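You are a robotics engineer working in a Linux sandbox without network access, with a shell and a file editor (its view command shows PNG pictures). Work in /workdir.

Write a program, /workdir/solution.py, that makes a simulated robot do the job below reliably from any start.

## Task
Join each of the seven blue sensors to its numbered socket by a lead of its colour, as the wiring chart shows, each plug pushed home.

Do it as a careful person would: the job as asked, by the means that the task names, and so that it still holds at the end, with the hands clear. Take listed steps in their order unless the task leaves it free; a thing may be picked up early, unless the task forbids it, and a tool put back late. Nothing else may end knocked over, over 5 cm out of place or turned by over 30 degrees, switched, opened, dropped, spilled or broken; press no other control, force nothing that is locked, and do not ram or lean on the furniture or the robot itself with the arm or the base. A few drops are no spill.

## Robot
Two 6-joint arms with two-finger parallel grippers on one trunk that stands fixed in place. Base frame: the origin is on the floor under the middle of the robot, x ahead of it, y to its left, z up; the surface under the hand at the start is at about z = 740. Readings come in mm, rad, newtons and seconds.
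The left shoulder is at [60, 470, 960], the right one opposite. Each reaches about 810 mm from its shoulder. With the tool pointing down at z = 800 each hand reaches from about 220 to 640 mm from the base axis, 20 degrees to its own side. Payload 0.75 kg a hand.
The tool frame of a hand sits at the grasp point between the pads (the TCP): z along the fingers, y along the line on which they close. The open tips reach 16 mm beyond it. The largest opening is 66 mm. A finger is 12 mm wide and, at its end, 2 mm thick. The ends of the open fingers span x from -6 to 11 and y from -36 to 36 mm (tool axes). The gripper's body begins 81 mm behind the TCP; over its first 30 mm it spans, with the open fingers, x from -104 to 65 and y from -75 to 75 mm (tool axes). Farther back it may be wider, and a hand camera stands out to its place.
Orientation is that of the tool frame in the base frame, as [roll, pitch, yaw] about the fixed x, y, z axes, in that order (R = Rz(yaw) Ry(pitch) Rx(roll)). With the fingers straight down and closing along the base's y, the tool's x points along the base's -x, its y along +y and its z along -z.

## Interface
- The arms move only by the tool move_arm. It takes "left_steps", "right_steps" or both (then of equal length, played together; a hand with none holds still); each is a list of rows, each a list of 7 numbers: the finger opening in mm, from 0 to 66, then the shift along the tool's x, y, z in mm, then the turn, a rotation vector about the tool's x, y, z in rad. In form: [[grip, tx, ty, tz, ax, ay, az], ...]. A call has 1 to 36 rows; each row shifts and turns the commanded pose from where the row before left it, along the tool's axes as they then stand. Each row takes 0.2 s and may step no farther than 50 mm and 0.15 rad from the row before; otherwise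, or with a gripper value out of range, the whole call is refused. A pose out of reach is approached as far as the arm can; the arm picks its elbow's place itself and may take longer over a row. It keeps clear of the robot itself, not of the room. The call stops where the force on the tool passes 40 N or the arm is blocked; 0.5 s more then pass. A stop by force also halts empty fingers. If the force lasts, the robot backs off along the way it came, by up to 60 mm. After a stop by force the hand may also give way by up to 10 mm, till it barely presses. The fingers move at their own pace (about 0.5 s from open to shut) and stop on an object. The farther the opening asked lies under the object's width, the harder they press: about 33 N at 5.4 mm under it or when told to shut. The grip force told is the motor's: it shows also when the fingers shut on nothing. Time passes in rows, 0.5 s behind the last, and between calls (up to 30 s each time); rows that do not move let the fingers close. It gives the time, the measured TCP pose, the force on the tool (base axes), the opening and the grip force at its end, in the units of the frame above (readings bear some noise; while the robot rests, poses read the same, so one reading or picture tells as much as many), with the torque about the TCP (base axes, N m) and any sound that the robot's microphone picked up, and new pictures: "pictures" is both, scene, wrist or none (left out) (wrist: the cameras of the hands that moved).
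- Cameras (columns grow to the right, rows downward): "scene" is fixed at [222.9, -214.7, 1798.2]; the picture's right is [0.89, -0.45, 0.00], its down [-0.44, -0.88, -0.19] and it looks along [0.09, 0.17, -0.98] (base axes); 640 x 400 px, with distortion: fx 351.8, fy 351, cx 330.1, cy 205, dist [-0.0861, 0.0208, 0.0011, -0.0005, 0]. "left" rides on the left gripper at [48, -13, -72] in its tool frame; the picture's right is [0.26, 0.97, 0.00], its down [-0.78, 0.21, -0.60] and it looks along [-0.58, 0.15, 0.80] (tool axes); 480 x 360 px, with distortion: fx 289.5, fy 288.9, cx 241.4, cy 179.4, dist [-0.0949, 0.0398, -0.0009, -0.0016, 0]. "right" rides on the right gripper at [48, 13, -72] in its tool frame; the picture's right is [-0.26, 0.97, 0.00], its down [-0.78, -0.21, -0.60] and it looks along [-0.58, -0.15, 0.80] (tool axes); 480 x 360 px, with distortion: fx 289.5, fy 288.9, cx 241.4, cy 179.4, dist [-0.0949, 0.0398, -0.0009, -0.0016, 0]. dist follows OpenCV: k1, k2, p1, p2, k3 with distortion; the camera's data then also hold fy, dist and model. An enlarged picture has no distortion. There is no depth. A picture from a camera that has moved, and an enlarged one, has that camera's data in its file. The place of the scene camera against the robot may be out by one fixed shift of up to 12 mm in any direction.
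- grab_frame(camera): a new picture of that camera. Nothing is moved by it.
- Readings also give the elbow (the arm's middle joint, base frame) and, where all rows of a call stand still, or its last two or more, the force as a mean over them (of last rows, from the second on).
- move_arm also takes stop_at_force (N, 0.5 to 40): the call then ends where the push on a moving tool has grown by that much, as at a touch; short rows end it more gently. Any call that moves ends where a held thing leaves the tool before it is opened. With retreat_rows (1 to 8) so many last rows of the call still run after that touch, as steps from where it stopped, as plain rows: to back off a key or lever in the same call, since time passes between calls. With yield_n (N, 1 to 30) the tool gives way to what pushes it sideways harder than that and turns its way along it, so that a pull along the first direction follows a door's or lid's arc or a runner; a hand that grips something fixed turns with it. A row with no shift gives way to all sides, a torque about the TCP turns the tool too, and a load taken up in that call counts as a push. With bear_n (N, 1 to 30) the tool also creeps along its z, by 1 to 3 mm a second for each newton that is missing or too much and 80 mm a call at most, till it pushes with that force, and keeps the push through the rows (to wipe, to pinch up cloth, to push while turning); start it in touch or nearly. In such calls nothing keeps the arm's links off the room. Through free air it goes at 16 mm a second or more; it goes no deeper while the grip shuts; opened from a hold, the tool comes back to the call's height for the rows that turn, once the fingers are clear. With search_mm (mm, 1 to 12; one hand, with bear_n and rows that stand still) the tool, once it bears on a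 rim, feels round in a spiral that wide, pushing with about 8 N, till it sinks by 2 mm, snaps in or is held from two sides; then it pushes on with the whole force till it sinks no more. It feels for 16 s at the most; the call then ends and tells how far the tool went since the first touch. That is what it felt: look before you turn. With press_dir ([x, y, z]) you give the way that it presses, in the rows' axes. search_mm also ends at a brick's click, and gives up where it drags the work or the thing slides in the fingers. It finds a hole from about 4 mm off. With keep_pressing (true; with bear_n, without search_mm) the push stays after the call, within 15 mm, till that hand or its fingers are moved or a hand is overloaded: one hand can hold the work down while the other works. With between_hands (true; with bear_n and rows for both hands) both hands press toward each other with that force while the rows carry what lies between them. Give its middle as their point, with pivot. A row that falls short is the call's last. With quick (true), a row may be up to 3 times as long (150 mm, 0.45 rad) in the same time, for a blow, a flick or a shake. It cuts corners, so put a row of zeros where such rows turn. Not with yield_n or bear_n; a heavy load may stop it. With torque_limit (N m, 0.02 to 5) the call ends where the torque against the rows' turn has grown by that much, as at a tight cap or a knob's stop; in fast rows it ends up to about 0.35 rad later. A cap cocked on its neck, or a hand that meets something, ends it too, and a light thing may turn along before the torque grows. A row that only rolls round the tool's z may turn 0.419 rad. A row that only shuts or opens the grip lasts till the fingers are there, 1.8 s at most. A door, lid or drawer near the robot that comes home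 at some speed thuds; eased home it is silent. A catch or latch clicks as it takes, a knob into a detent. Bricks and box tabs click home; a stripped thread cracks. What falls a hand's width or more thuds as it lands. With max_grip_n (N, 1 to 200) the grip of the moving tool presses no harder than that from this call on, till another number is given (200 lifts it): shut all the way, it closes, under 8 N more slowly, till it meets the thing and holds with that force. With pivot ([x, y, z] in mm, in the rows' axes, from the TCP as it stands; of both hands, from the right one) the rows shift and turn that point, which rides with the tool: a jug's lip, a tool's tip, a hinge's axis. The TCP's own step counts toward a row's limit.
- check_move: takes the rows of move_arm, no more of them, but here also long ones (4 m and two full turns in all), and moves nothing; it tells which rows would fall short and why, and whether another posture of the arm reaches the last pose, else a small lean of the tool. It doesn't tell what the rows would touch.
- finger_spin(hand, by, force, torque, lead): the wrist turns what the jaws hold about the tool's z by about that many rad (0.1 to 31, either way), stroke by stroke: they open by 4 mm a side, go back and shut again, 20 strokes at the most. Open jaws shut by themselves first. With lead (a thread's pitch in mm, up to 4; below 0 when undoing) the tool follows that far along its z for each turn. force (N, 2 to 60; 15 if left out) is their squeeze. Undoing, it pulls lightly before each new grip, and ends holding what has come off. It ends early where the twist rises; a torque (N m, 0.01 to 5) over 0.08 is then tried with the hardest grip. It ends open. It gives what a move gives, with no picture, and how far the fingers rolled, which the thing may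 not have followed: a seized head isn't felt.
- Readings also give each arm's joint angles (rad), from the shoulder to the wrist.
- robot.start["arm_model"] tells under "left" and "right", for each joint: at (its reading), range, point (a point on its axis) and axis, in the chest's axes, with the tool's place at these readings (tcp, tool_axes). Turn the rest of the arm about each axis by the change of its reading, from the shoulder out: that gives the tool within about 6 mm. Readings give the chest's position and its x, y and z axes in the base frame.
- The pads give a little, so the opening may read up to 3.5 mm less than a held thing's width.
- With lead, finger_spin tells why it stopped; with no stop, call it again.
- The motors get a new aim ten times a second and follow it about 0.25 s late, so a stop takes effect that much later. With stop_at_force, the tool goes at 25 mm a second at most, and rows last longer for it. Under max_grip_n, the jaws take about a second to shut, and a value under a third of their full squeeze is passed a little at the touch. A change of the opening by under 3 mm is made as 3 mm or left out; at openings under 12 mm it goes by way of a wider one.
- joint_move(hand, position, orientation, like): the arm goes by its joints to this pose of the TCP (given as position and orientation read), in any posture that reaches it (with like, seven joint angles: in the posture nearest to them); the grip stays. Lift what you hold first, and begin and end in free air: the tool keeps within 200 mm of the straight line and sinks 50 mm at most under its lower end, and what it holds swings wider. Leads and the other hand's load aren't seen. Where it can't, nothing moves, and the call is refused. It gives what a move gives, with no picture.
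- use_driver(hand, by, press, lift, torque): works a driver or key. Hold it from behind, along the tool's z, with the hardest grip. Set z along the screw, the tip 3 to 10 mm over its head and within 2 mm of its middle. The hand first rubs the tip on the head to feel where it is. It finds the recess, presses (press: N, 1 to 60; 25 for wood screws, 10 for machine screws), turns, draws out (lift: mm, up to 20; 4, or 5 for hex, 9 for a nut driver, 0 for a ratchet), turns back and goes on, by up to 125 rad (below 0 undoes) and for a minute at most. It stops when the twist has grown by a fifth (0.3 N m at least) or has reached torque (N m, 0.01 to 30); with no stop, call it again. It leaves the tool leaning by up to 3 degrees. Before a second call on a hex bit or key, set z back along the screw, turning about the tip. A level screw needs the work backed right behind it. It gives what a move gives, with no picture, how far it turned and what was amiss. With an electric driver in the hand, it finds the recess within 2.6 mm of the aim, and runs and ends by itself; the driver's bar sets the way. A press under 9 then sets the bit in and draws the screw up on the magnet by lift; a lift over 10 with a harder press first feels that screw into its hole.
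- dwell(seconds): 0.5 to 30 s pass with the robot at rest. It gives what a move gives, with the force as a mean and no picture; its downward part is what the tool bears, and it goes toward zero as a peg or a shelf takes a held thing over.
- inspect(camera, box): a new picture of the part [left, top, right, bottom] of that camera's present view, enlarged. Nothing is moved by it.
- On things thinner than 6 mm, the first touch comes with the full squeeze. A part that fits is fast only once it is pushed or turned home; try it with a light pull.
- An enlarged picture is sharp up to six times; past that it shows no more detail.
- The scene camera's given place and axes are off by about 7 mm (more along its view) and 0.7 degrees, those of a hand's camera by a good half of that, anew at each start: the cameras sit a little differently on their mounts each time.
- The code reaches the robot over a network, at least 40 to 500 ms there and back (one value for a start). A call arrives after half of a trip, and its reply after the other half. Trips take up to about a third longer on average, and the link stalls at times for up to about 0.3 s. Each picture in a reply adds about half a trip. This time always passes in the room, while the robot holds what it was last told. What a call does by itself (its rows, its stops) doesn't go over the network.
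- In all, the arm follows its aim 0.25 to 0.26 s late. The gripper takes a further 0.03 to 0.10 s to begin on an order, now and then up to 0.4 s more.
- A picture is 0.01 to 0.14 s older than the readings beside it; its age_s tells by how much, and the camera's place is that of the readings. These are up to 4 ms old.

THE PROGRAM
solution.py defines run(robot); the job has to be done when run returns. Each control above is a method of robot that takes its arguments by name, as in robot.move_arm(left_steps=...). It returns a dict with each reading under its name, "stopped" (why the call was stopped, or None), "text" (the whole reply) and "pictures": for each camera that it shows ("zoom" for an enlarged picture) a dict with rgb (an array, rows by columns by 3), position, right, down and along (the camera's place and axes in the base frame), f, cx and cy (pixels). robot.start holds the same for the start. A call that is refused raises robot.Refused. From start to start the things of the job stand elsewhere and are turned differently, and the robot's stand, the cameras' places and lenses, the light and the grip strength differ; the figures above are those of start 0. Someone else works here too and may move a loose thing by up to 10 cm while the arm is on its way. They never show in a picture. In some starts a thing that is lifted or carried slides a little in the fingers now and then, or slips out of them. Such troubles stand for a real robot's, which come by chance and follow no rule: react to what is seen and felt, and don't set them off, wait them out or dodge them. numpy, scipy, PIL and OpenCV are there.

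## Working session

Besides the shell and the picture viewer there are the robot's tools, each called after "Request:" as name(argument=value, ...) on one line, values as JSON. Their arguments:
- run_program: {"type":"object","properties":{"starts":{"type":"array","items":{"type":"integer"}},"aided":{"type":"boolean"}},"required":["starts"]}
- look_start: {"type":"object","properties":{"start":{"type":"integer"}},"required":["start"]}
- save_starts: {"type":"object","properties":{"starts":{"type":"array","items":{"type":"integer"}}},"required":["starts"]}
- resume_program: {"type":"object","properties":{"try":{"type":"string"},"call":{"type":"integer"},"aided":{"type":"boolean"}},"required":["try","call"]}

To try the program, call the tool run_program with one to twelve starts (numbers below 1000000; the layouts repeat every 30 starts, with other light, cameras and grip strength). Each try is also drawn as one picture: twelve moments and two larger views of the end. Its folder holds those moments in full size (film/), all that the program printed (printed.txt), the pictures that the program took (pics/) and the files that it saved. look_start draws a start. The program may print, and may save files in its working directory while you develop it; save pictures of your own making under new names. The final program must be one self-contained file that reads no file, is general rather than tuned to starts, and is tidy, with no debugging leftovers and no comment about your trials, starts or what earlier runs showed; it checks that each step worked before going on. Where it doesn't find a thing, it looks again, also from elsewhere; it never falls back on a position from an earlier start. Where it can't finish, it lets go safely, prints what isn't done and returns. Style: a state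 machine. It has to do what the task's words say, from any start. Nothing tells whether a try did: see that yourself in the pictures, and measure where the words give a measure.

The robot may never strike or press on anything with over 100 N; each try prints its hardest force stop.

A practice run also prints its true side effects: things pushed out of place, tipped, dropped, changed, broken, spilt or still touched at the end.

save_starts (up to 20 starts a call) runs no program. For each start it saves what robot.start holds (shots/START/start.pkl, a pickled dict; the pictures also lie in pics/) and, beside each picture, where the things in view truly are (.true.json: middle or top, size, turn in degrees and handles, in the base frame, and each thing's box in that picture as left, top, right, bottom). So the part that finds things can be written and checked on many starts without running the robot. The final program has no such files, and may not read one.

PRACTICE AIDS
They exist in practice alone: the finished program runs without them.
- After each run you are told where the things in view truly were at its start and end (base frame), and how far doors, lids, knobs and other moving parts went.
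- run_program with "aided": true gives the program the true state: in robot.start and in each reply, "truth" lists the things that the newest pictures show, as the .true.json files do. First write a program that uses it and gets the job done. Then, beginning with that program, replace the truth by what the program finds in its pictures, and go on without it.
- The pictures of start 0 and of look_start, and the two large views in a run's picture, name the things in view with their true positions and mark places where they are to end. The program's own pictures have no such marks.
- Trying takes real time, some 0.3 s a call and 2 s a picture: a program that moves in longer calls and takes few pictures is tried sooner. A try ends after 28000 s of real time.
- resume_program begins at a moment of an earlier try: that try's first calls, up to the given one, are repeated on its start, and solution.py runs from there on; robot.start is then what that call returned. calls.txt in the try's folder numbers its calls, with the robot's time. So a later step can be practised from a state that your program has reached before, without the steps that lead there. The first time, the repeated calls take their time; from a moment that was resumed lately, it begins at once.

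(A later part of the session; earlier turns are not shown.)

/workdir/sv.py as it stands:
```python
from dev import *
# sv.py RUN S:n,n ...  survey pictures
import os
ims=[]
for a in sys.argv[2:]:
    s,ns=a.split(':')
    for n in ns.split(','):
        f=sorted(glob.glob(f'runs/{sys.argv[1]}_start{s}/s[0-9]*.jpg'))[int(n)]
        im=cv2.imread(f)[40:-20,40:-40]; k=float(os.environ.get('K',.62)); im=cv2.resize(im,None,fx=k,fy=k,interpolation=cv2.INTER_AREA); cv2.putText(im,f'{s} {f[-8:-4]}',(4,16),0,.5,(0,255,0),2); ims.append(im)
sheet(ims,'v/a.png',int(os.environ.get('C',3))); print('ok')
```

View /workdir/v/a.png

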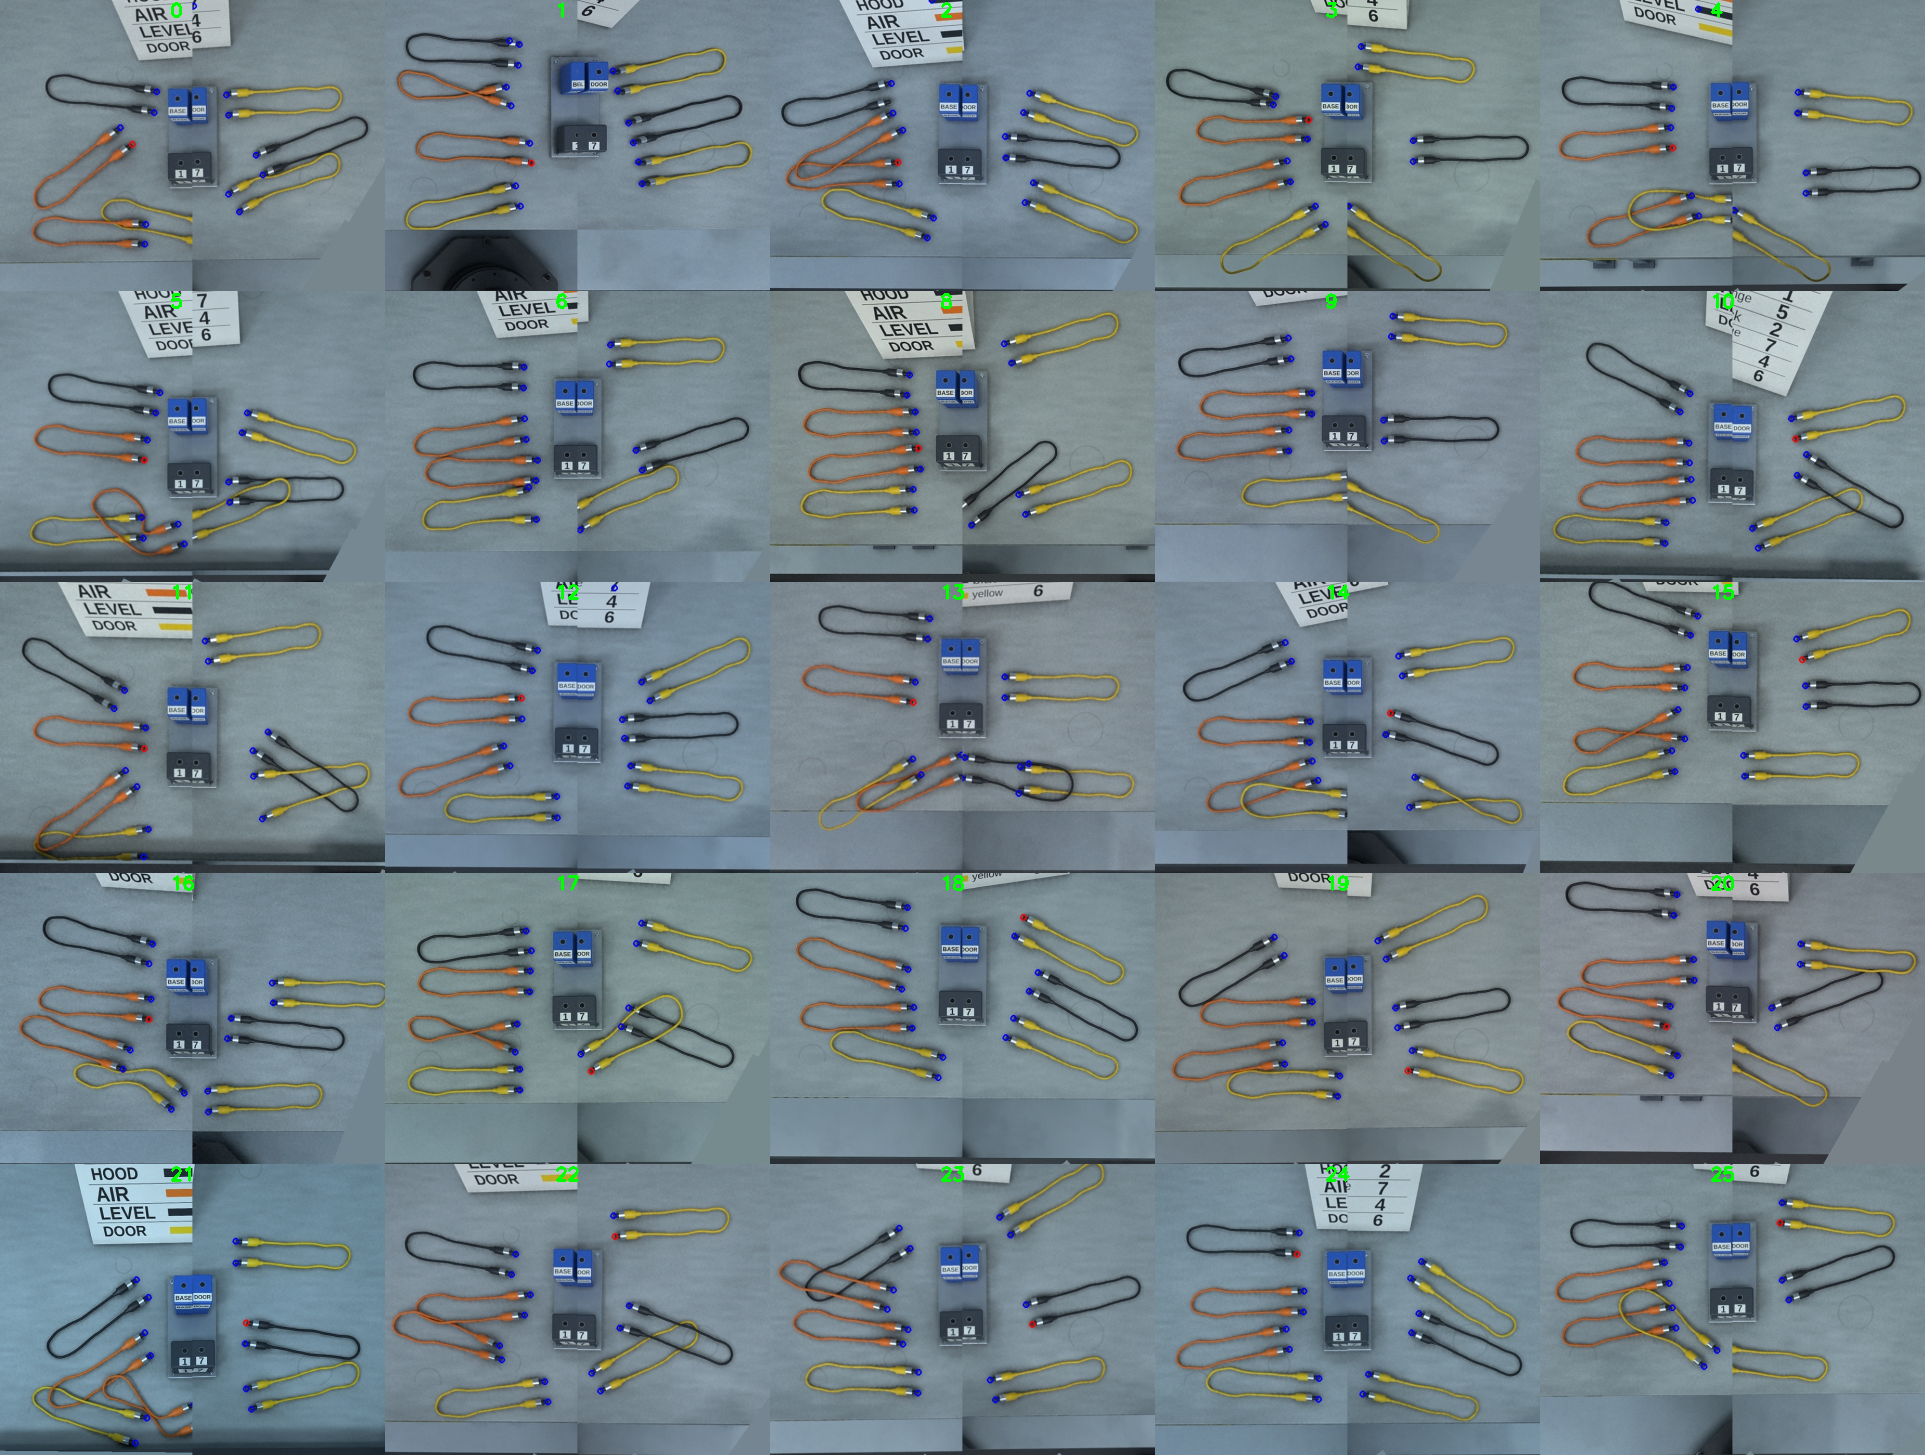

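```bash
cd /workdir && grep "^survey\|^leads" runs/048_start89/log.txt | cut -c1-100 | sed -n '11,20p'; K=.55 python3 sv.py 048 89:6,7,8,9 97:4,6
```

```text
leads y2
survey inf s102 y0.77 y0.75 y0.47 b0.46
leads
survey inf s103 
leads
survey inf s104 y0.60 y0.39 b0.36 b0.36
leads y2
survey inf s105 y0.90 y0.89
leads
survey inf s106 b0.46 o0.44 o0.43 b0.42 o0.34
ok
```

View /workdir/v/a.png

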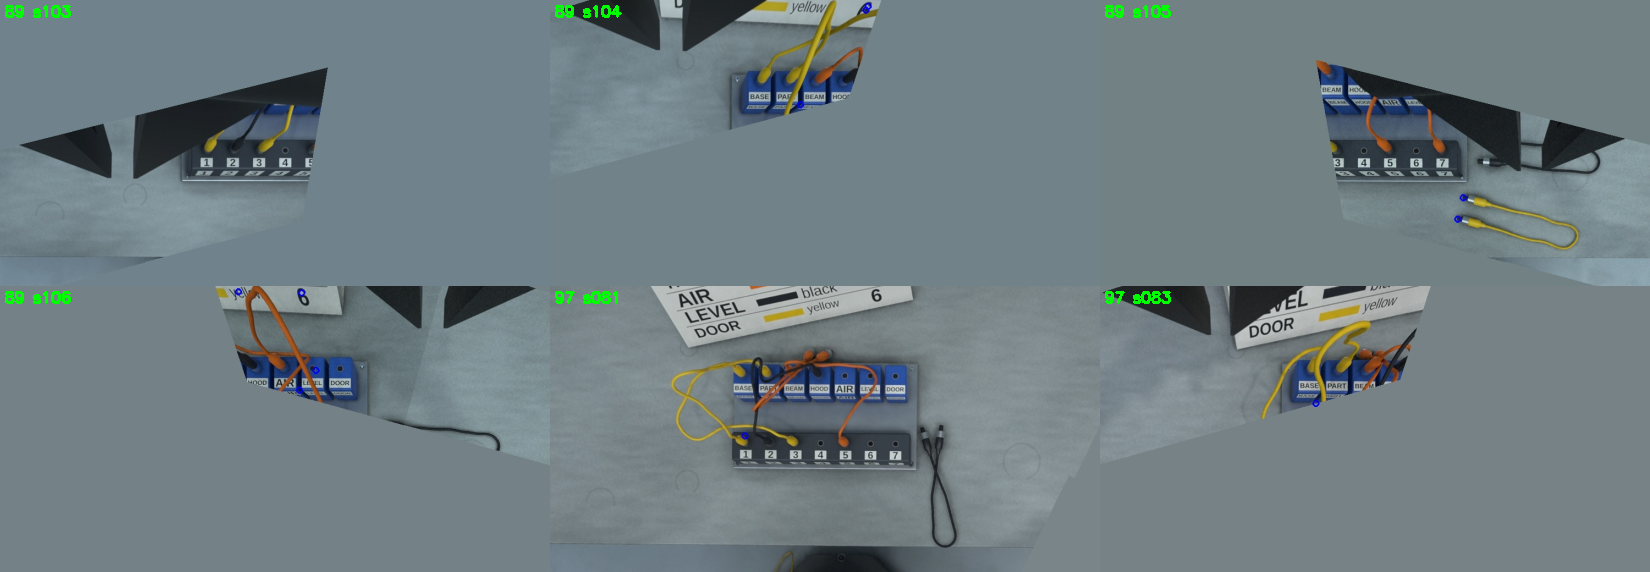

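```bash
cd /workdir && wc -l src/*.py && cat src/d_survey.py
```

```text
  162 src/a_geom.py
  245 src/b_panel.py
  192 src/c_plug.py
  119 src/d_survey.py
  106 src/e_chart.py
  129 src/f_arm.py
  290 src/g_rig.py
   58 src/h_pick.py
  178 src/i_hole.py
  434 src/j_job.py
   62 src/z_dev.py
 1975 total


# ---------------------------------------------------------------- the leads on the bench

CABLE_LENGTH = 370.0


def stitch(views, points):
    """The colours that a set of pictures shows at these points, and where they show any."""
    margin, colours = np.zeros(points.shape[:-1]), np.zeros(points.shape, np.uint8)
    for view in views:
        pixels = view.project(points)
        inward = np.minimum(pixels, view.size - 1 - pixels).min(-1)
        better = inward > margin
        if better.any():
            colours[better], margin[better] = sample(view.rgb, pixels[better]), inward[better]
    return colours, margin > 0


class Survey:
    """A plan of the bench at 1 px/mm (columns along x, rows along y) from pictures taken at one
    place, and the plugs that lie on it. It serves as a view itself."""

    def __init__(self, views, low, high):
        self.p, self.low = views[0].p, np.array(low, float)
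        x, y = np.meshgrid(np.arange(low[0], high[0]), np.arange(low[1], high[1]))
        points = np.dstack([x, y, np.full(x.shape, PLUG_LEVEL)])
        self.rgb, self.seen = stitch(views, points)
        self.size = np.array(x.shape[::-1])
        if self.seen.mean() < 0.01:
            raise Setback("the bench isn't in view")
        light = np.median(self.rgb[self.seen], axis=0)
        self.rgb[~self.seen] = light
        shade = cv2.medianBlur(cv2.cvtColor(self.rgb, cv2.COLOR_RGB2GRAY), 61).astype(np.float32) + 1
        self.finder = PlugFinder(self, light, 1.0, shade / np.median(shade[self.seen]))
        self.plugs = self.find_plugs(points)

    inside = View.inside

    def project(self, points):
        d = np.asarray(points) - self.p
        return self.p[:2] - self.low + d[..., :2] * (PLUG_LEVEL - self.p[2]) / d[..., 2:]

    def share(self, colour, points):
        return sample(self.finder.maps[colour], points[..., :2] - self.low)

    def find_plugs(self, points):
        found, axes = [], [heading(a) for a in np.arange(36) * np.pi / 18]
        for colour in COLOURS:
            solid = cv2.blur(self.finder.maps[colour], (9, 9))[::3, ::3] > 0.7
            for rough in self.finder.best(colour, points[::3, ::3][solid], axes, 30):
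                near = lattice(rough.at(31.0), np.eye(3)[:2], (4, 4), (1, 1))
                found += self.finder.best(colour, near, [rot(2, a) @ rough.axis for a in np.linspace(-0.2, 0.2, 7)])
        plugs = []
        for plug in sorted(found, key=lambda p: -p.score):
            if plug.score < 0.33 or any(np.linalg.norm(plug.at(25.0) - p.at(25.0)) < 13 for p in plugs):
                continue
            plug.cable = self.trace(plug)
            across = unit(np.gradient(plug.cable, axis=0))[:, ::-1] * [7, -7]
            beside = np.minimum(*(self.share(plug.colour, plug.cable + s * across) for s in (-1, 1)))
            if (self.share(plug.colour, plug.cable) - beside)[:30].mean() > 1.15 - plug.score:
                plugs.append(plug)
        return plugs

    def leads(self, plugs):
        """These plugs, grouped by the cables that join them."""
        def apart(a, b):
            return np.linalg.norm(a.cable[-14:] - b.at(PLUG_END)[:2], axis=1).min()

        pairs = sorted(((min(apart(a, b), apart(b, a)), a, b) for a, b in itertools.combinations(plugs, 2)
                        if a.colour == b.colour), key=lambda pair: pair[0])
        leads, single = [], list(plugs)
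        for gap, a, b in pairs:
            if gap < 25 and a in single and b in single:
                leads.append((a, b))
                single = [plug for plug in single if plug not in (a, b)]
        return leads + [(plug,) for plug in single if plug.score > 0.55 or not leads]

    def crossings(self, top, under):
        """At how many places one lead lies across another."""
        def course(lead):
            ways = [np.vstack([plug.at(np.arange(0.0, PLUG_END, 5))[:, :2], plug.cable[:len(plug.cable) // len(lead)]])
                    for plug in lead]
            return np.vstack([ndimage.zoom(way, (5, 1), order=1)[::step] for way, step in zip(ways, (1, -1))])

        if top[0].colour == under[0].colour:
            return 0
        way = course(under)
        covered = np.linalg.norm(way[:, None] - course(top), axis=2).min(1) < 4
        covered &= self.share(top[0].colour, way) > 0.6
        covered[np.r_[:12, -12:0]] &= top[0].colour != "black"
        return ndimage.label(ndimage.binary_closing(covered, np.ones(5)))[1]

    def strands(self, plug):
        """Points along all plugs and cables but this plug and the start of its cable."""
        ways = [np.vstack([other.at(np.arange(0.0, PLUG_END, 5))[:, :2], other.cable[:50]])
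                for other in self.plugs if other is not plug and other.score > 0.5]
        return np.vstack(ways + [plug.cable[14:]])

    def trace(self, plug):
        """Points 5 mm apart along the cable that leaves a plug (a beam search on its colour)."""
        ridge = self.finder.maps[plug.colour]
        ridge = cv2.GaussianBlur(ridge, (0, 0), 1.0) - 0.5 * cv2.blur(ridge, (11, 11))
        paths = plug.at(PLUG_END)[None, None, :2]
        angles, scores = np.array([np.arctan2(plug.axis[1], plug.axis[0])]), np.zeros(1)
        bends = np.linspace(-0.5, 0.5, 11)
        for _ in range(int(CABLE_LENGTH / 5)):
            new = (angles[:, None] + bends).ravel()
            before = np.repeat(np.arange(len(angles)), len(bends))
            ends = paths[before, -1] + 5 * np.stack([np.cos(new), np.sin(new)], 1)
            gain = np.minimum(sample(ridge, ends - self.low), 0.5) - 2.0 * np.tile(bends, len(angles)) ** 2
            if paths.shape[1] > 8:
                gain -= 0.5 * (np.linalg.norm(paths[before, :-6] - ends[:, None], axis=2).min(1) < 3)
            order = np.argsort(-(scores[before] + gain))
            cells = np.c_[np.round(ends / 1.5), np.round(new / 0.15)][order]
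            keep = order[np.sort(np.unique(cells, axis=0, return_index=True)[1])[:120]]
            paths = np.concatenate([paths[before[keep]], ends[keep, None]], 1)
            angles, scores = new[keep], (scores[before] + gain)[keep]
        return paths[0]
```

```bash
cd /workdir && cat src/j_job.py
```

```text
# ---------------------------------------------------------------- the job

class Job:
    """A state machine: each state is a method that returns the name of the next one.

    For each lead the main hand gets one plug and the helping hand the cable by the other plug. The
    main hand plugs in at the sensor, takes the other plug over and plugs it into the socket."""

    def __init__(self, robot):
        self.rig = Rig(robot)
        self.wiring, self.done = None, []
        self.sensor = self.main = self.helper = self.keeper = self.pick = None
        self.half_done = False  # the sensor's plug is in, the socket's is not
        self.setbacks, self.tried = [], []

    def run(self, state="find_panel"):
        while state:
            checkpoint(self, state)  #D
            try:
                state = getattr(self, state)()
            except (Setback, self.rig.robot.Refused, np.linalg.LinAlgError, cv2.error) as trouble:
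                print(f"{state}: {trouble}")
                setback(self, trouble)  #D
                self.setbacks.append(state)
                state = "recover" if len(self.setbacks) < 14 and self.setbacks.count("choose_lead") < 3 else "give_up"

    # ---- getting to know the place

    def find_panel(self):
        rig = self.rig
        for arm in rig.arms:
            rig.swing(arm, rig.READY)
            rig.swing(arm, rig.PARKED)
        if panel := spot_panel(rig.picture()):
            panel, pose, count = fit_panel(rig.close_up(None, panel.world([0, 0, SOCKET_TOP]), 190), panel)
            log("panel", panel.p, panel.yaw, count)  #D
            if count > 200:
                rig.panel, (rig.scene.p, rig.scene.R) = panel, pose
                return "calibrate"
        for arm in rig.arms:
            rig.look_at(arm, BENCH_MIDDLE, 15, 0, 450)
            rig.panel = spot_panel(rig.picture(arm))
            rig.park(arm)
            if rig.panel:
                return "calibrate"
        raise Setback("the panel isn't seen")

    def calibrate(self):
        rig = self.rig
        bench = rig.panel.world(lattice(np.array([0, 0, TABLE]), np.eye(3)[:2], (200, 280), (10, 10)))
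        bench = bench[rig.panel.distance(bench) > 60]
        for arm in rig.arms:
            lights = []
            for outlook in ((15, 0, 400), (45, 10, 270), (90, 25, 250), (40, 40, 200), (-15, 30, 220)):
                rig.look_at(arm, rig.panel.world([0, 0, 785]), *outlook)
                if view := rig.sight(arm, 120):
                    pixels = view.project(bench)
                    lights.append(sample(view.rgb, pixels[view.inside(pixels) & (pixels[:, 1] < view.c[1])]))
            rig.park(arm)
            if len(lights) < 3:
                raise Setback(f"the {arm.hand} camera doesn't make out the panel")
            arm.light = np.median(np.vstack(lights), axis=0)
        return "read_chart"

    def read_chart(self):
        rig, panel = self.rig, self.rig.panel
        rig.chart = spot_chart(rig.picture(), panel)
        if rig.chart:
            table = rig.chart.world(lattice(np.array([0, 120]), np.eye(2), (200, 118), (10, 10)))
            labels = panel.world(HOLES[:, None] + lattice(np.array([-22, 0, 0]), np.eye(3)[:2], (9, 22), (9, 5)))
            self.wiring = read_wiring(rig.chart, rig.cover(table, 3.0), panel, rig.cover(labels.reshape(-1, 3), 6.0))
        for arm in rig.arms:
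            if self.wiring:
                break
            rig.look_at(arm, panel.world([0, 0, 785]), 0, 5, 300)
            labels = rig.sight(arm)
            rig.look_at(arm, rig.chart.world([0, 150]) if rig.chart else panel.world([260, 0, 870]), 15, 40, 600)
            rig.chart = spot_chart(rig.picture(arm), panel) or rig.chart
            if rig.chart and labels:
                self.wiring = read_wiring(rig.chart, rig.free_half(arm), panel, [labels])
            rig.park(arm)
        if not self.wiring:
            raise Setback("the chart can't be read")
        log("wiring", "".join(f"{self.wiring[k][0][0]}{self.wiring[k][1] + 1}" for k in range(7)))  #D
        self.setbacks.clear()
        return "choose_lead"

    # ---- choosing the next lead

    def hole_azimuth(self, arm, hole):
        """The cost of pushing a plug into a hole with an arm, and the best direction to come from."""
        held, costs = Plug("", [27, 0, 27], [-0.82, 0, -0.57]), []
        choices = (0, 10, 20, -10, 28) if hole < 7 else (85, 75, 65, 58)
        for choice in choices:
            azimuth = arm.side * choice * DEGREE
            poses = [upright(held, self.rig.panel.holes[hole] + UP * z, azimuth) for z in (-12, 60)]
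            cost = max(awkwardness(arm.joints(pose)) for pose in poses)
            costs.append((cost + 0.002 * (choice - choices[0]) ** 2, azimuth))
        return min(costs)

    def effort(self, arm, sensor):
        return self.hole_azimuth(arm, 7 + sensor)[0] + self.hole_azimuth(arm, self.wiring[sensor][1])[0]

    def next_sensors(self, done):
        """The sensors that may come next, with their arms and costs. A hand comes at a sensor over its
        empty neighbours, so the row is filled from within outward."""
        left, right = self.rig.arms
        if done:
            return [(arm, k, 0.0) for arm, k in ((left, min(done) - 1), (right, max(done) + 1)) if 0 <= k < 7]
        costs = [[self.effort(arm, k) for k in range(7)] for arm in (left, right)]
        return [(arm, k, sum(costs[0][:k]) + sum(costs[1][k + 1:]) + costs[a][k])
                for a, arm in enumerate((left, right)) for k in range(7)]

    def surveys(self):
        """Plans of the bench: from the scene camera, and then part by part from the hands' cameras."""
        rig, y = self.rig, self.rig.panel.p[1]
        low, high = np.array([170, y - 540]), np.array([750, y + 540])
        area = lattice(np.r_[(low + high) / 2, PLUG_LEVEL], np.eye(3)[:2], (high - low) / 2 - 15, (15, 15))
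        yield Survey(rig.cover(area, 3.0), low, high)
        for arm in rig.arms:
            for x, lean in ((330, -5), (560, 10)):
                rig.look_at(arm, np.array([x, y - arm.side * 260, TABLE]), 0, lean, 430)
                yield Survey(rig.free_half(arm), low, high)
            rig.park(arm)

    def options(self, survey):
        """Ways to go on, each with its cost, main hand, sensor and pick. A lead that is lifted from
        under another drags that along, so the cost looks ahead for an order that avoids this."""
        rig, done = self.rig, frozenset(self.done)

        def in_view(plug):
            sight = np.linspace(plug.at(25.0), survey.p, 60)
            return min(rig.panel.distance(sight).min(), rig.chart.distance(sight).min()) > 3

        leads = frozenset(survey.leads([plug for plug in survey.plugs if in_view(plug)]))
        crossings = functools.cache(survey.crossings)

        def tangle(lead, sensor, done, leads):
            return 2 * sum(crossings(top, lead) for top in leads) + ahead(done | {sensor}, leads - {lead})

        @functools.cache
        def ahead(done, leads):
            return min((tangle(lead, k, done, leads) for _, k, _ in self.next_sensors(done) for lead in leads
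                        if lead[0].colour == self.wiring[k][0]), default=0)

        sensors = self.next_sensors(done)
        for lead, arm, grip in itertools.product(leads, rig.arms, (BY_PLUG, BY_CABLE)):
            fitting = [option for option in sensors if self.wiring[option[1]][0] == lead[0].colour]
            for plug in lead if fitting else ():
                cost, pick = best_pick(rig, survey, plug, arm, grip)
                cost += 30 * max(0.65 - plug.score, 0)
                cost += sum(5 if old.grip is grip else 2 for old in self.tried
                            if np.linalg.norm(old.plug.tip - plug.tip) < 20)
                for main, sensor, effort in fitting:
                    swap = (arm is main) != (grip is BY_PLUG)
                    yield cost + effort + 3 * swap + tangle(lead, sensor, done, leads), main, sensor, pick
        log("leads", *[f"{l[0].colour[0]}{len(l)}" + "".join(f"<{t[0].colour[0]}{crossings(t, l)}" for t in leads if crossings(t, l)) for l in leads])  #D

    def choose_lead(self):
        rig = self.rig
        for arm in rig.arms:
            rig.park(arm)
        if len(self.done) == 7:
            return None
        best = (np.inf,)
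        for survey in self.surveys():
            best = min([best, *self.options(survey)], key=lambda option: option[0])
            keepsurvey(survey, best)  #D
            if best[0] < 14:
                break
        if not np.isfinite(best[0]):
            raise Setback("no lead of the next colour is within reach")
        _, self.main, self.sensor, self.pick = best
        self.helper = rig.other(self.main)
        k = self.pick  #D
        log("CHOSE", self.sensor, self.main.hand, round(best[0], 1), k.arm.hand, k.grip.place, k.plug.colour, k.plug.tip, np.degrees([k.angle, k.skew, k.tilt]))  #D
        return "pick_up"

    # ---- getting a lead into both hands

    def pick_up(self):
        rig, pick, arm = self.rig, self.pick, self.pick.arm
        rig.park(rig.other(arm))
        self.tried.append(pick)
        arm.opening = 44.0
        rig.travel(arm, pick.pose(45))
        plug = rig.find_plug(arm, pick.plug, (16, 16, 0), 0.25, lying=True)
        if plug is None:
            raise Setback("the plug isn't where it lay")
        pick.plug, arm.opening = plug, pick.opening
        for height in (20, 7):
            rig.go({arm: pick.pose(height)}, 100)
            rig.settle(arm, pick.pose(height), (1.2, 1.0), tries=5)
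        rig.go({arm: pick.pose()}, 60)
        log("down", arm.pose[0] - pick.pose()[0])  #D
        rig.shut_on(arm, pick.grip, pick.gripped(), gently=True)
        rig.go({arm: arm.placed(arm.reading[0] + 70 * UP)}, 100)
        rig.measure_held(arm)
        self.keeper = arm
        return "hang_lead"

    @property
    def front(self):
        """The x of the place in front of the panel where leads pass from hand to hand."""
        row = self.rig.panel.holes[3, 0]
        return np.clip(280, row - 105, row - 80)

    def offer(self, arm):
        """The posture in which an arm lets its lead hang free. The cable leaves the fingers the way
        that it will later run, which keeps the lead from getting twisted."""
        if arm.grip is BY_CABLE:
            x, R = -45, leaning(arm.side * 90 * DEGREE, 95 * DEGREE, -1) @ rot(2, arm.side * 70 * DEGREE)
        else:
            x, R = 50, leaning(arm.side * 60 * DEGREE, 55 * DEGREE) @ rot(2, -arm.side * 90 * DEGREE)
        postures = (arm.joints((np.array([self.front + x - back, 0, 1270]), R)) for back in range(0, 160, 10))
        return self.rig.reach(arm, next((q for q in postures if q is not None and q[2] > 0.45), None))

    def hang_lead(self):
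        """The keeping hand lifts the lead till it hangs free; the other hand lets go of it."""
        rig, keeper, other = self.rig, self.keeper, self.rig.other(self.keeper)
        offer = self.offer(keeper)
        if other.grip:
            rig.go({arm: arm.placed([self.front, -arm.side * 140, 1060]) for arm in rig.arms}, 100)
            low = upright(other.held, np.array([self.front, -other.side * 30, 900]), other.side * 90 * DEGREE)
            rig.go({keeper: offer, other: low}, 100)
            overview(rig)  #D
            rig.let_go(other, 120)
        else:
            x, y, z = keeper.reading[0]
            if z < 1000:
                rig.go({keeper: keeper.placed([np.clip(x, 300, 560), y, 1040], offer)}, 120)
                rig.go({keeper: keeper.placed([np.clip(x, 300, 560), y, 1270], offer)}, 40, smooth=True)
            rig.go({keeper: offer}, 70, smooth=True)
        return "take_hanging"

    def watch(self, arm, guess, reaches):
        """The pose of a hanging plug, when it has stopped swinging."""
        before, misses = None, 0
        for _ in range(14):
            plug = self.rig.find_plug(arm, guess, np.add(reaches, 10 * misses), 0.4 + 0.1 * misses)
            if plug:  #D
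                log("watch", now(), plug.at(31.0), plug.axis, round(plug.score, 2), plug.at(31.0) - self.rig.other(arm).pose[0])  #D
            if plug and before and np.linalg.norm(plug.at(31.0) - before.at(31.0)) < 3:
                return plug
            misses += plug is None
            if misses > 4:
                break
            self.rig.call("dwell", seconds=4.0 if before else 0.5)
            self.rig.check_grips()
            before = plug
        raise Setback("the hanging plug isn't seen at rest")

    def take(self, arm, grip, guess, azimuths, angle, reaches):
        """Takes a plug that hangs near a guess, once it hangs still; by choice from the first azimuth."""
        rig, angle = self.rig, angle * DEGREE

        def outlook(azimuth, share):
            toward = heading(arm.side * azimuth * DEGREE)
            gripping = grip.pose(Plug(guess.colour, guess.tip, UP), toward, angle, 5.0)
            sight = gripping[1] @ unit([-0.36, 0.08 * -arm.side, 1]) * (140 + share * 1.6 * reaches[0])
            pose = guess.at(25.0) - sight - gripping[1] @ arm.mount[0], gripping[1]
            strain = awkwardness(arm.joints(pose)) + awkwardness(arm.joints(gripping))
            return 0.2 * strain + abs(azimuth - azimuths[0]) / 15 + 2 * (1 - share), toward, pose

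        _, toward, pose = min(itertools.starmap(outlook, itertools.product(azimuths, (1, 0.6))),
                              key=lambda option: option[0])
        log("take", round(_, 1), toward)  #D
        arm.opening = 44.0
        rig.travel(arm, pose)
        plug = self.watch(arm, guess, reaches)
        pose = grip.pose(plug, toward, angle, 5.0)
        rig.go({arm: moved(pose, -45 * pose[1][:, 2])}, 100)
        plug = self.watch(arm, plug, (10, 8, 15))
        pose = grip.pose(plug, toward, angle, 5.0)
        rig.go({arm: pose}, 80)
        rig.settle(arm, pose, (1.5, 1.5), tries=4)
        rig.shut_on(arm, grip, plug)
        rig.measure_held(arm)

    def take_hanging(self):
        keeper, arm = self.keeper, self.rig.other(self.keeper)
        top = keeper.held.carried(keeper.pose)
        guess = Plug(top.colour, np.r_[top.at(keeper.grip.place + 50)[:2], keeper.pose[0][2] - CABLE_LENGTH], UP)
        if arm is self.main:
            self.take(arm, BY_PLUG, guess, (35, 20, 50, 5, 65), 57, (55, 35, 50))
        else:
            self.take(arm, BY_CABLE, guess, (90, 75, 105, 60), 80, (55, 35, 50))
        if (keeper is self.main) == (keeper.grip is BY_PLUG):
            return "plug_sensor"
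        self.keeper = arm
        return "hang_lead"

    # ---- plugging in

    def work_at(self, hole):
        return HoleWork(self.rig, self.main, hole, self.hole_azimuth(self.main, hole)[1])

    def holding(self, place):
        """The pose in which the helping hand holds the lead by its cable at a place."""
        poses = [(np.array(place, float), leaning(self.helper.side * a * DEGREE, 80 * DEGREE, -1)) for a in (90, 80, 70)]
        return min(poses, key=lambda pose: awkwardness(self.helper.joints(pose)))

    def plug_sensor(self):
        """The helping hand keeps the cable ahead of the other one's fingers."""
        rig, main, helper = self.rig, self.main, self.helper
        work = self.work_at(7 + self.sensor)
        for ours, theirs, facing in (([-190, -40, 170], [-210, 120, 330], main.side * 60 * DEGREE),
                                     ([-15, -15, 160], [-140, 150, 230], work.azimuth),
                                     ([0, -15, 130], [-140, 150, 185], work.azimuth)):
            ours, theirs = work.place + np.multiply([ours, theirs], [1, main.side, 1])
            rig.go({main: upright(main.held, ours, facing), helper: self.holding(theirs)}, 100)
        overview(rig)  #D
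        work.insert()
        self.half_done = True
        rig.let_go(main, 110)
        rig.go({main: main.placed(main.reading[0] + [-30, -main.side * 50, 100])}, 100)
        return "hand_over"

    @property
    def passing_place(self):
        """Where the cable's free end is held for the main hand while the other end is in the sensor."""
        top = self.rig.panel.holes[7 + self.sensor] + 44 * UP
        y = -self.main.side * np.clip(-self.main.side * top[1], -60, 150)
        return np.array([top[0] - 200, y, top[2] + np.sqrt(max(265 ** 2 - 200 ** 2 - (y - top[1]) ** 2, 130 ** 2))])

    def hand_over(self):
        rig, main, helper, place = self.rig, self.main, self.helper, self.passing_place
        waiting = place - 35 * UP - 130 * heading(main.side * 35 * DEGREE)
        rig.travel(main, (waiting, leaning(main.side * 20 * DEGREE, 55 * DEGREE)))
        rig.go({helper: self.holding(place)}, 100)
        self.take(main, BY_PLUG, helper.held.carried(helper.pose), (20, 35, 50), 58, (14, 12, 15))
        return "plug_socket"

    def hand_back(self):
        """The helping hand takes the cable again, so that the main hand can take the plug anew."""
        rig, main, helper = self.rig, self.main, self.helper
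        rig.go({main: upright(main.held, self.passing_place - BY_CABLE.place * UP, main.side * 20 * DEGREE)}, 100)
        main.held.score = 0.3
        rig.measure_held(main)
        plug = main.held.carried(main.pose)
        pose = BY_CABLE.pose(plug, self.holding(self.passing_place)[1][:, 2], 80 * DEGREE, 3.0)
        helper.opening = 28.0
        rig.travel(helper, moved(pose, -110 * pose[1][:, 2]))
        rig.go({helper: pose}, 60)
        rig.settle(helper, pose, (1.5, 1.5), tries=4)
        rig.shut_on(helper, BY_CABLE, plug)
        rig.let_go(main, 110)
        return "hand_over"

    def plug_socket(self):
        rig, main = self.rig, self.main
        if self.helper.grip:
            rig.let_go(self.helper, 120)
        rig.park(self.helper)
        self.work_at(self.wiring[self.sensor][1]).insert()
        self.done.append(self.sensor)
        self.half_done, self.setbacks, self.tried = False, [], []
        rig.let_go(main, 110)
        rig.go({main: main.placed(main.reading[0] + [-20, 0, 100])}, 100)
        overview(rig)  #D
        return "choose_lead"

    # ---- setbacks

    def recover(self):
        """Goes on from what the hands hold now. A step is tried twice before the lead is begun anew."""
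        rig = self.rig
        failed = next((state for state in reversed(self.setbacks) if state != "recover"), None)
        for arm in rig.arms:
            if arm.grip and not arm.holds and (arm.gap < 1 or rig.other(arm).holds or arm.pose[0][2] < 860):
                rig.let_go(arm, 40)
            if arm.pose[0][2] < 880:
                rig.go({arm: arm.placed(np.r_[arm.reading[0][:2], 940])}, 60)
            if arm.adrift:
                rig.swing(arm, arm.q)
        if not self.wiring:
            return failed
        holders = [arm for arm in (self.helper, self.main) if arm and arm.grip]
        again = self.setbacks.count(failed) % 2 and all(arm.holds for arm in holders)
        if self.half_done:
            if holders and all(arm.holds for arm in holders) and self.setbacks.count(failed) < 4:
                if not self.main.grip:
                    return "hand_over"
                return "hand_back" if failed == "plug_socket" and not self.helper.grip else "plug_socket"
            for arm in holders:
                rig.let_go(arm, 120)
            return "unplug"
        if not holders:
            return "choose_lead"
        self.keeper = holders[0]
        return "hang_lead" if again or len(holders) == 2 else "lay_down"

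    def unplug(self):
        """Takes a lead whose other end has got away by the plug that is in the sensor."""
        rig, main = self.rig, self.main
        rig.park(self.helper)
        if self.work_at(7 + self.sensor).unplug(self.wiring[self.sensor][0]):
            self.half_done, self.keeper = False, main
            return "hang_lead"
        self.half_done = False
        return "choose_lead"

    def lay_down(self):
        """Lays the lead out on the bench: where it lay, or else in front of the panel."""
        rig, arm = self.rig, self.keeper
        arm.grip = None
        if arm is self.pick.arm:
            (place, R), behind = self.pick.pose(), 130 * self.pick.gripped().axis
        else:
            place, R = np.array([self.front + 20, -arm.side * 150, TABLE + 15]), leaning(arm.side * 45 * DEGREE, 0)
            behind = np.array([0, arm.side * 150, 0])
        q = rig.reach(arm, (place + 15 * UP, R))
        for height, share, wrist in ((500, 1, None), (330, 1, None), (200, 0.3, q), (70, 0, q), (15, 0, q)):
            rig.go({arm: arm.placed(place + share * behind + height * UP, wrist)}, 70)
        rig.let_go(arm, 90)
        return "choose_lead"

    def give_up(self):
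        rig = self.rig
        for arm in rig.arms:
            with contextlib.suppress(Setback, rig.robot.Refused):
                if arm.grip and not self.half_done and not rig.other(arm).grip:
                    self.keeper = arm
                    self.lay_down()
                elif arm.grip:
                    rig.let_go(arm, 120)
                rig.park(arm)
        print("Not done: the leads of the sensors", [k + 1 for k in range(7) if k not in self.done], "from the left")


def run(robot):
    Job(robot).run()
```

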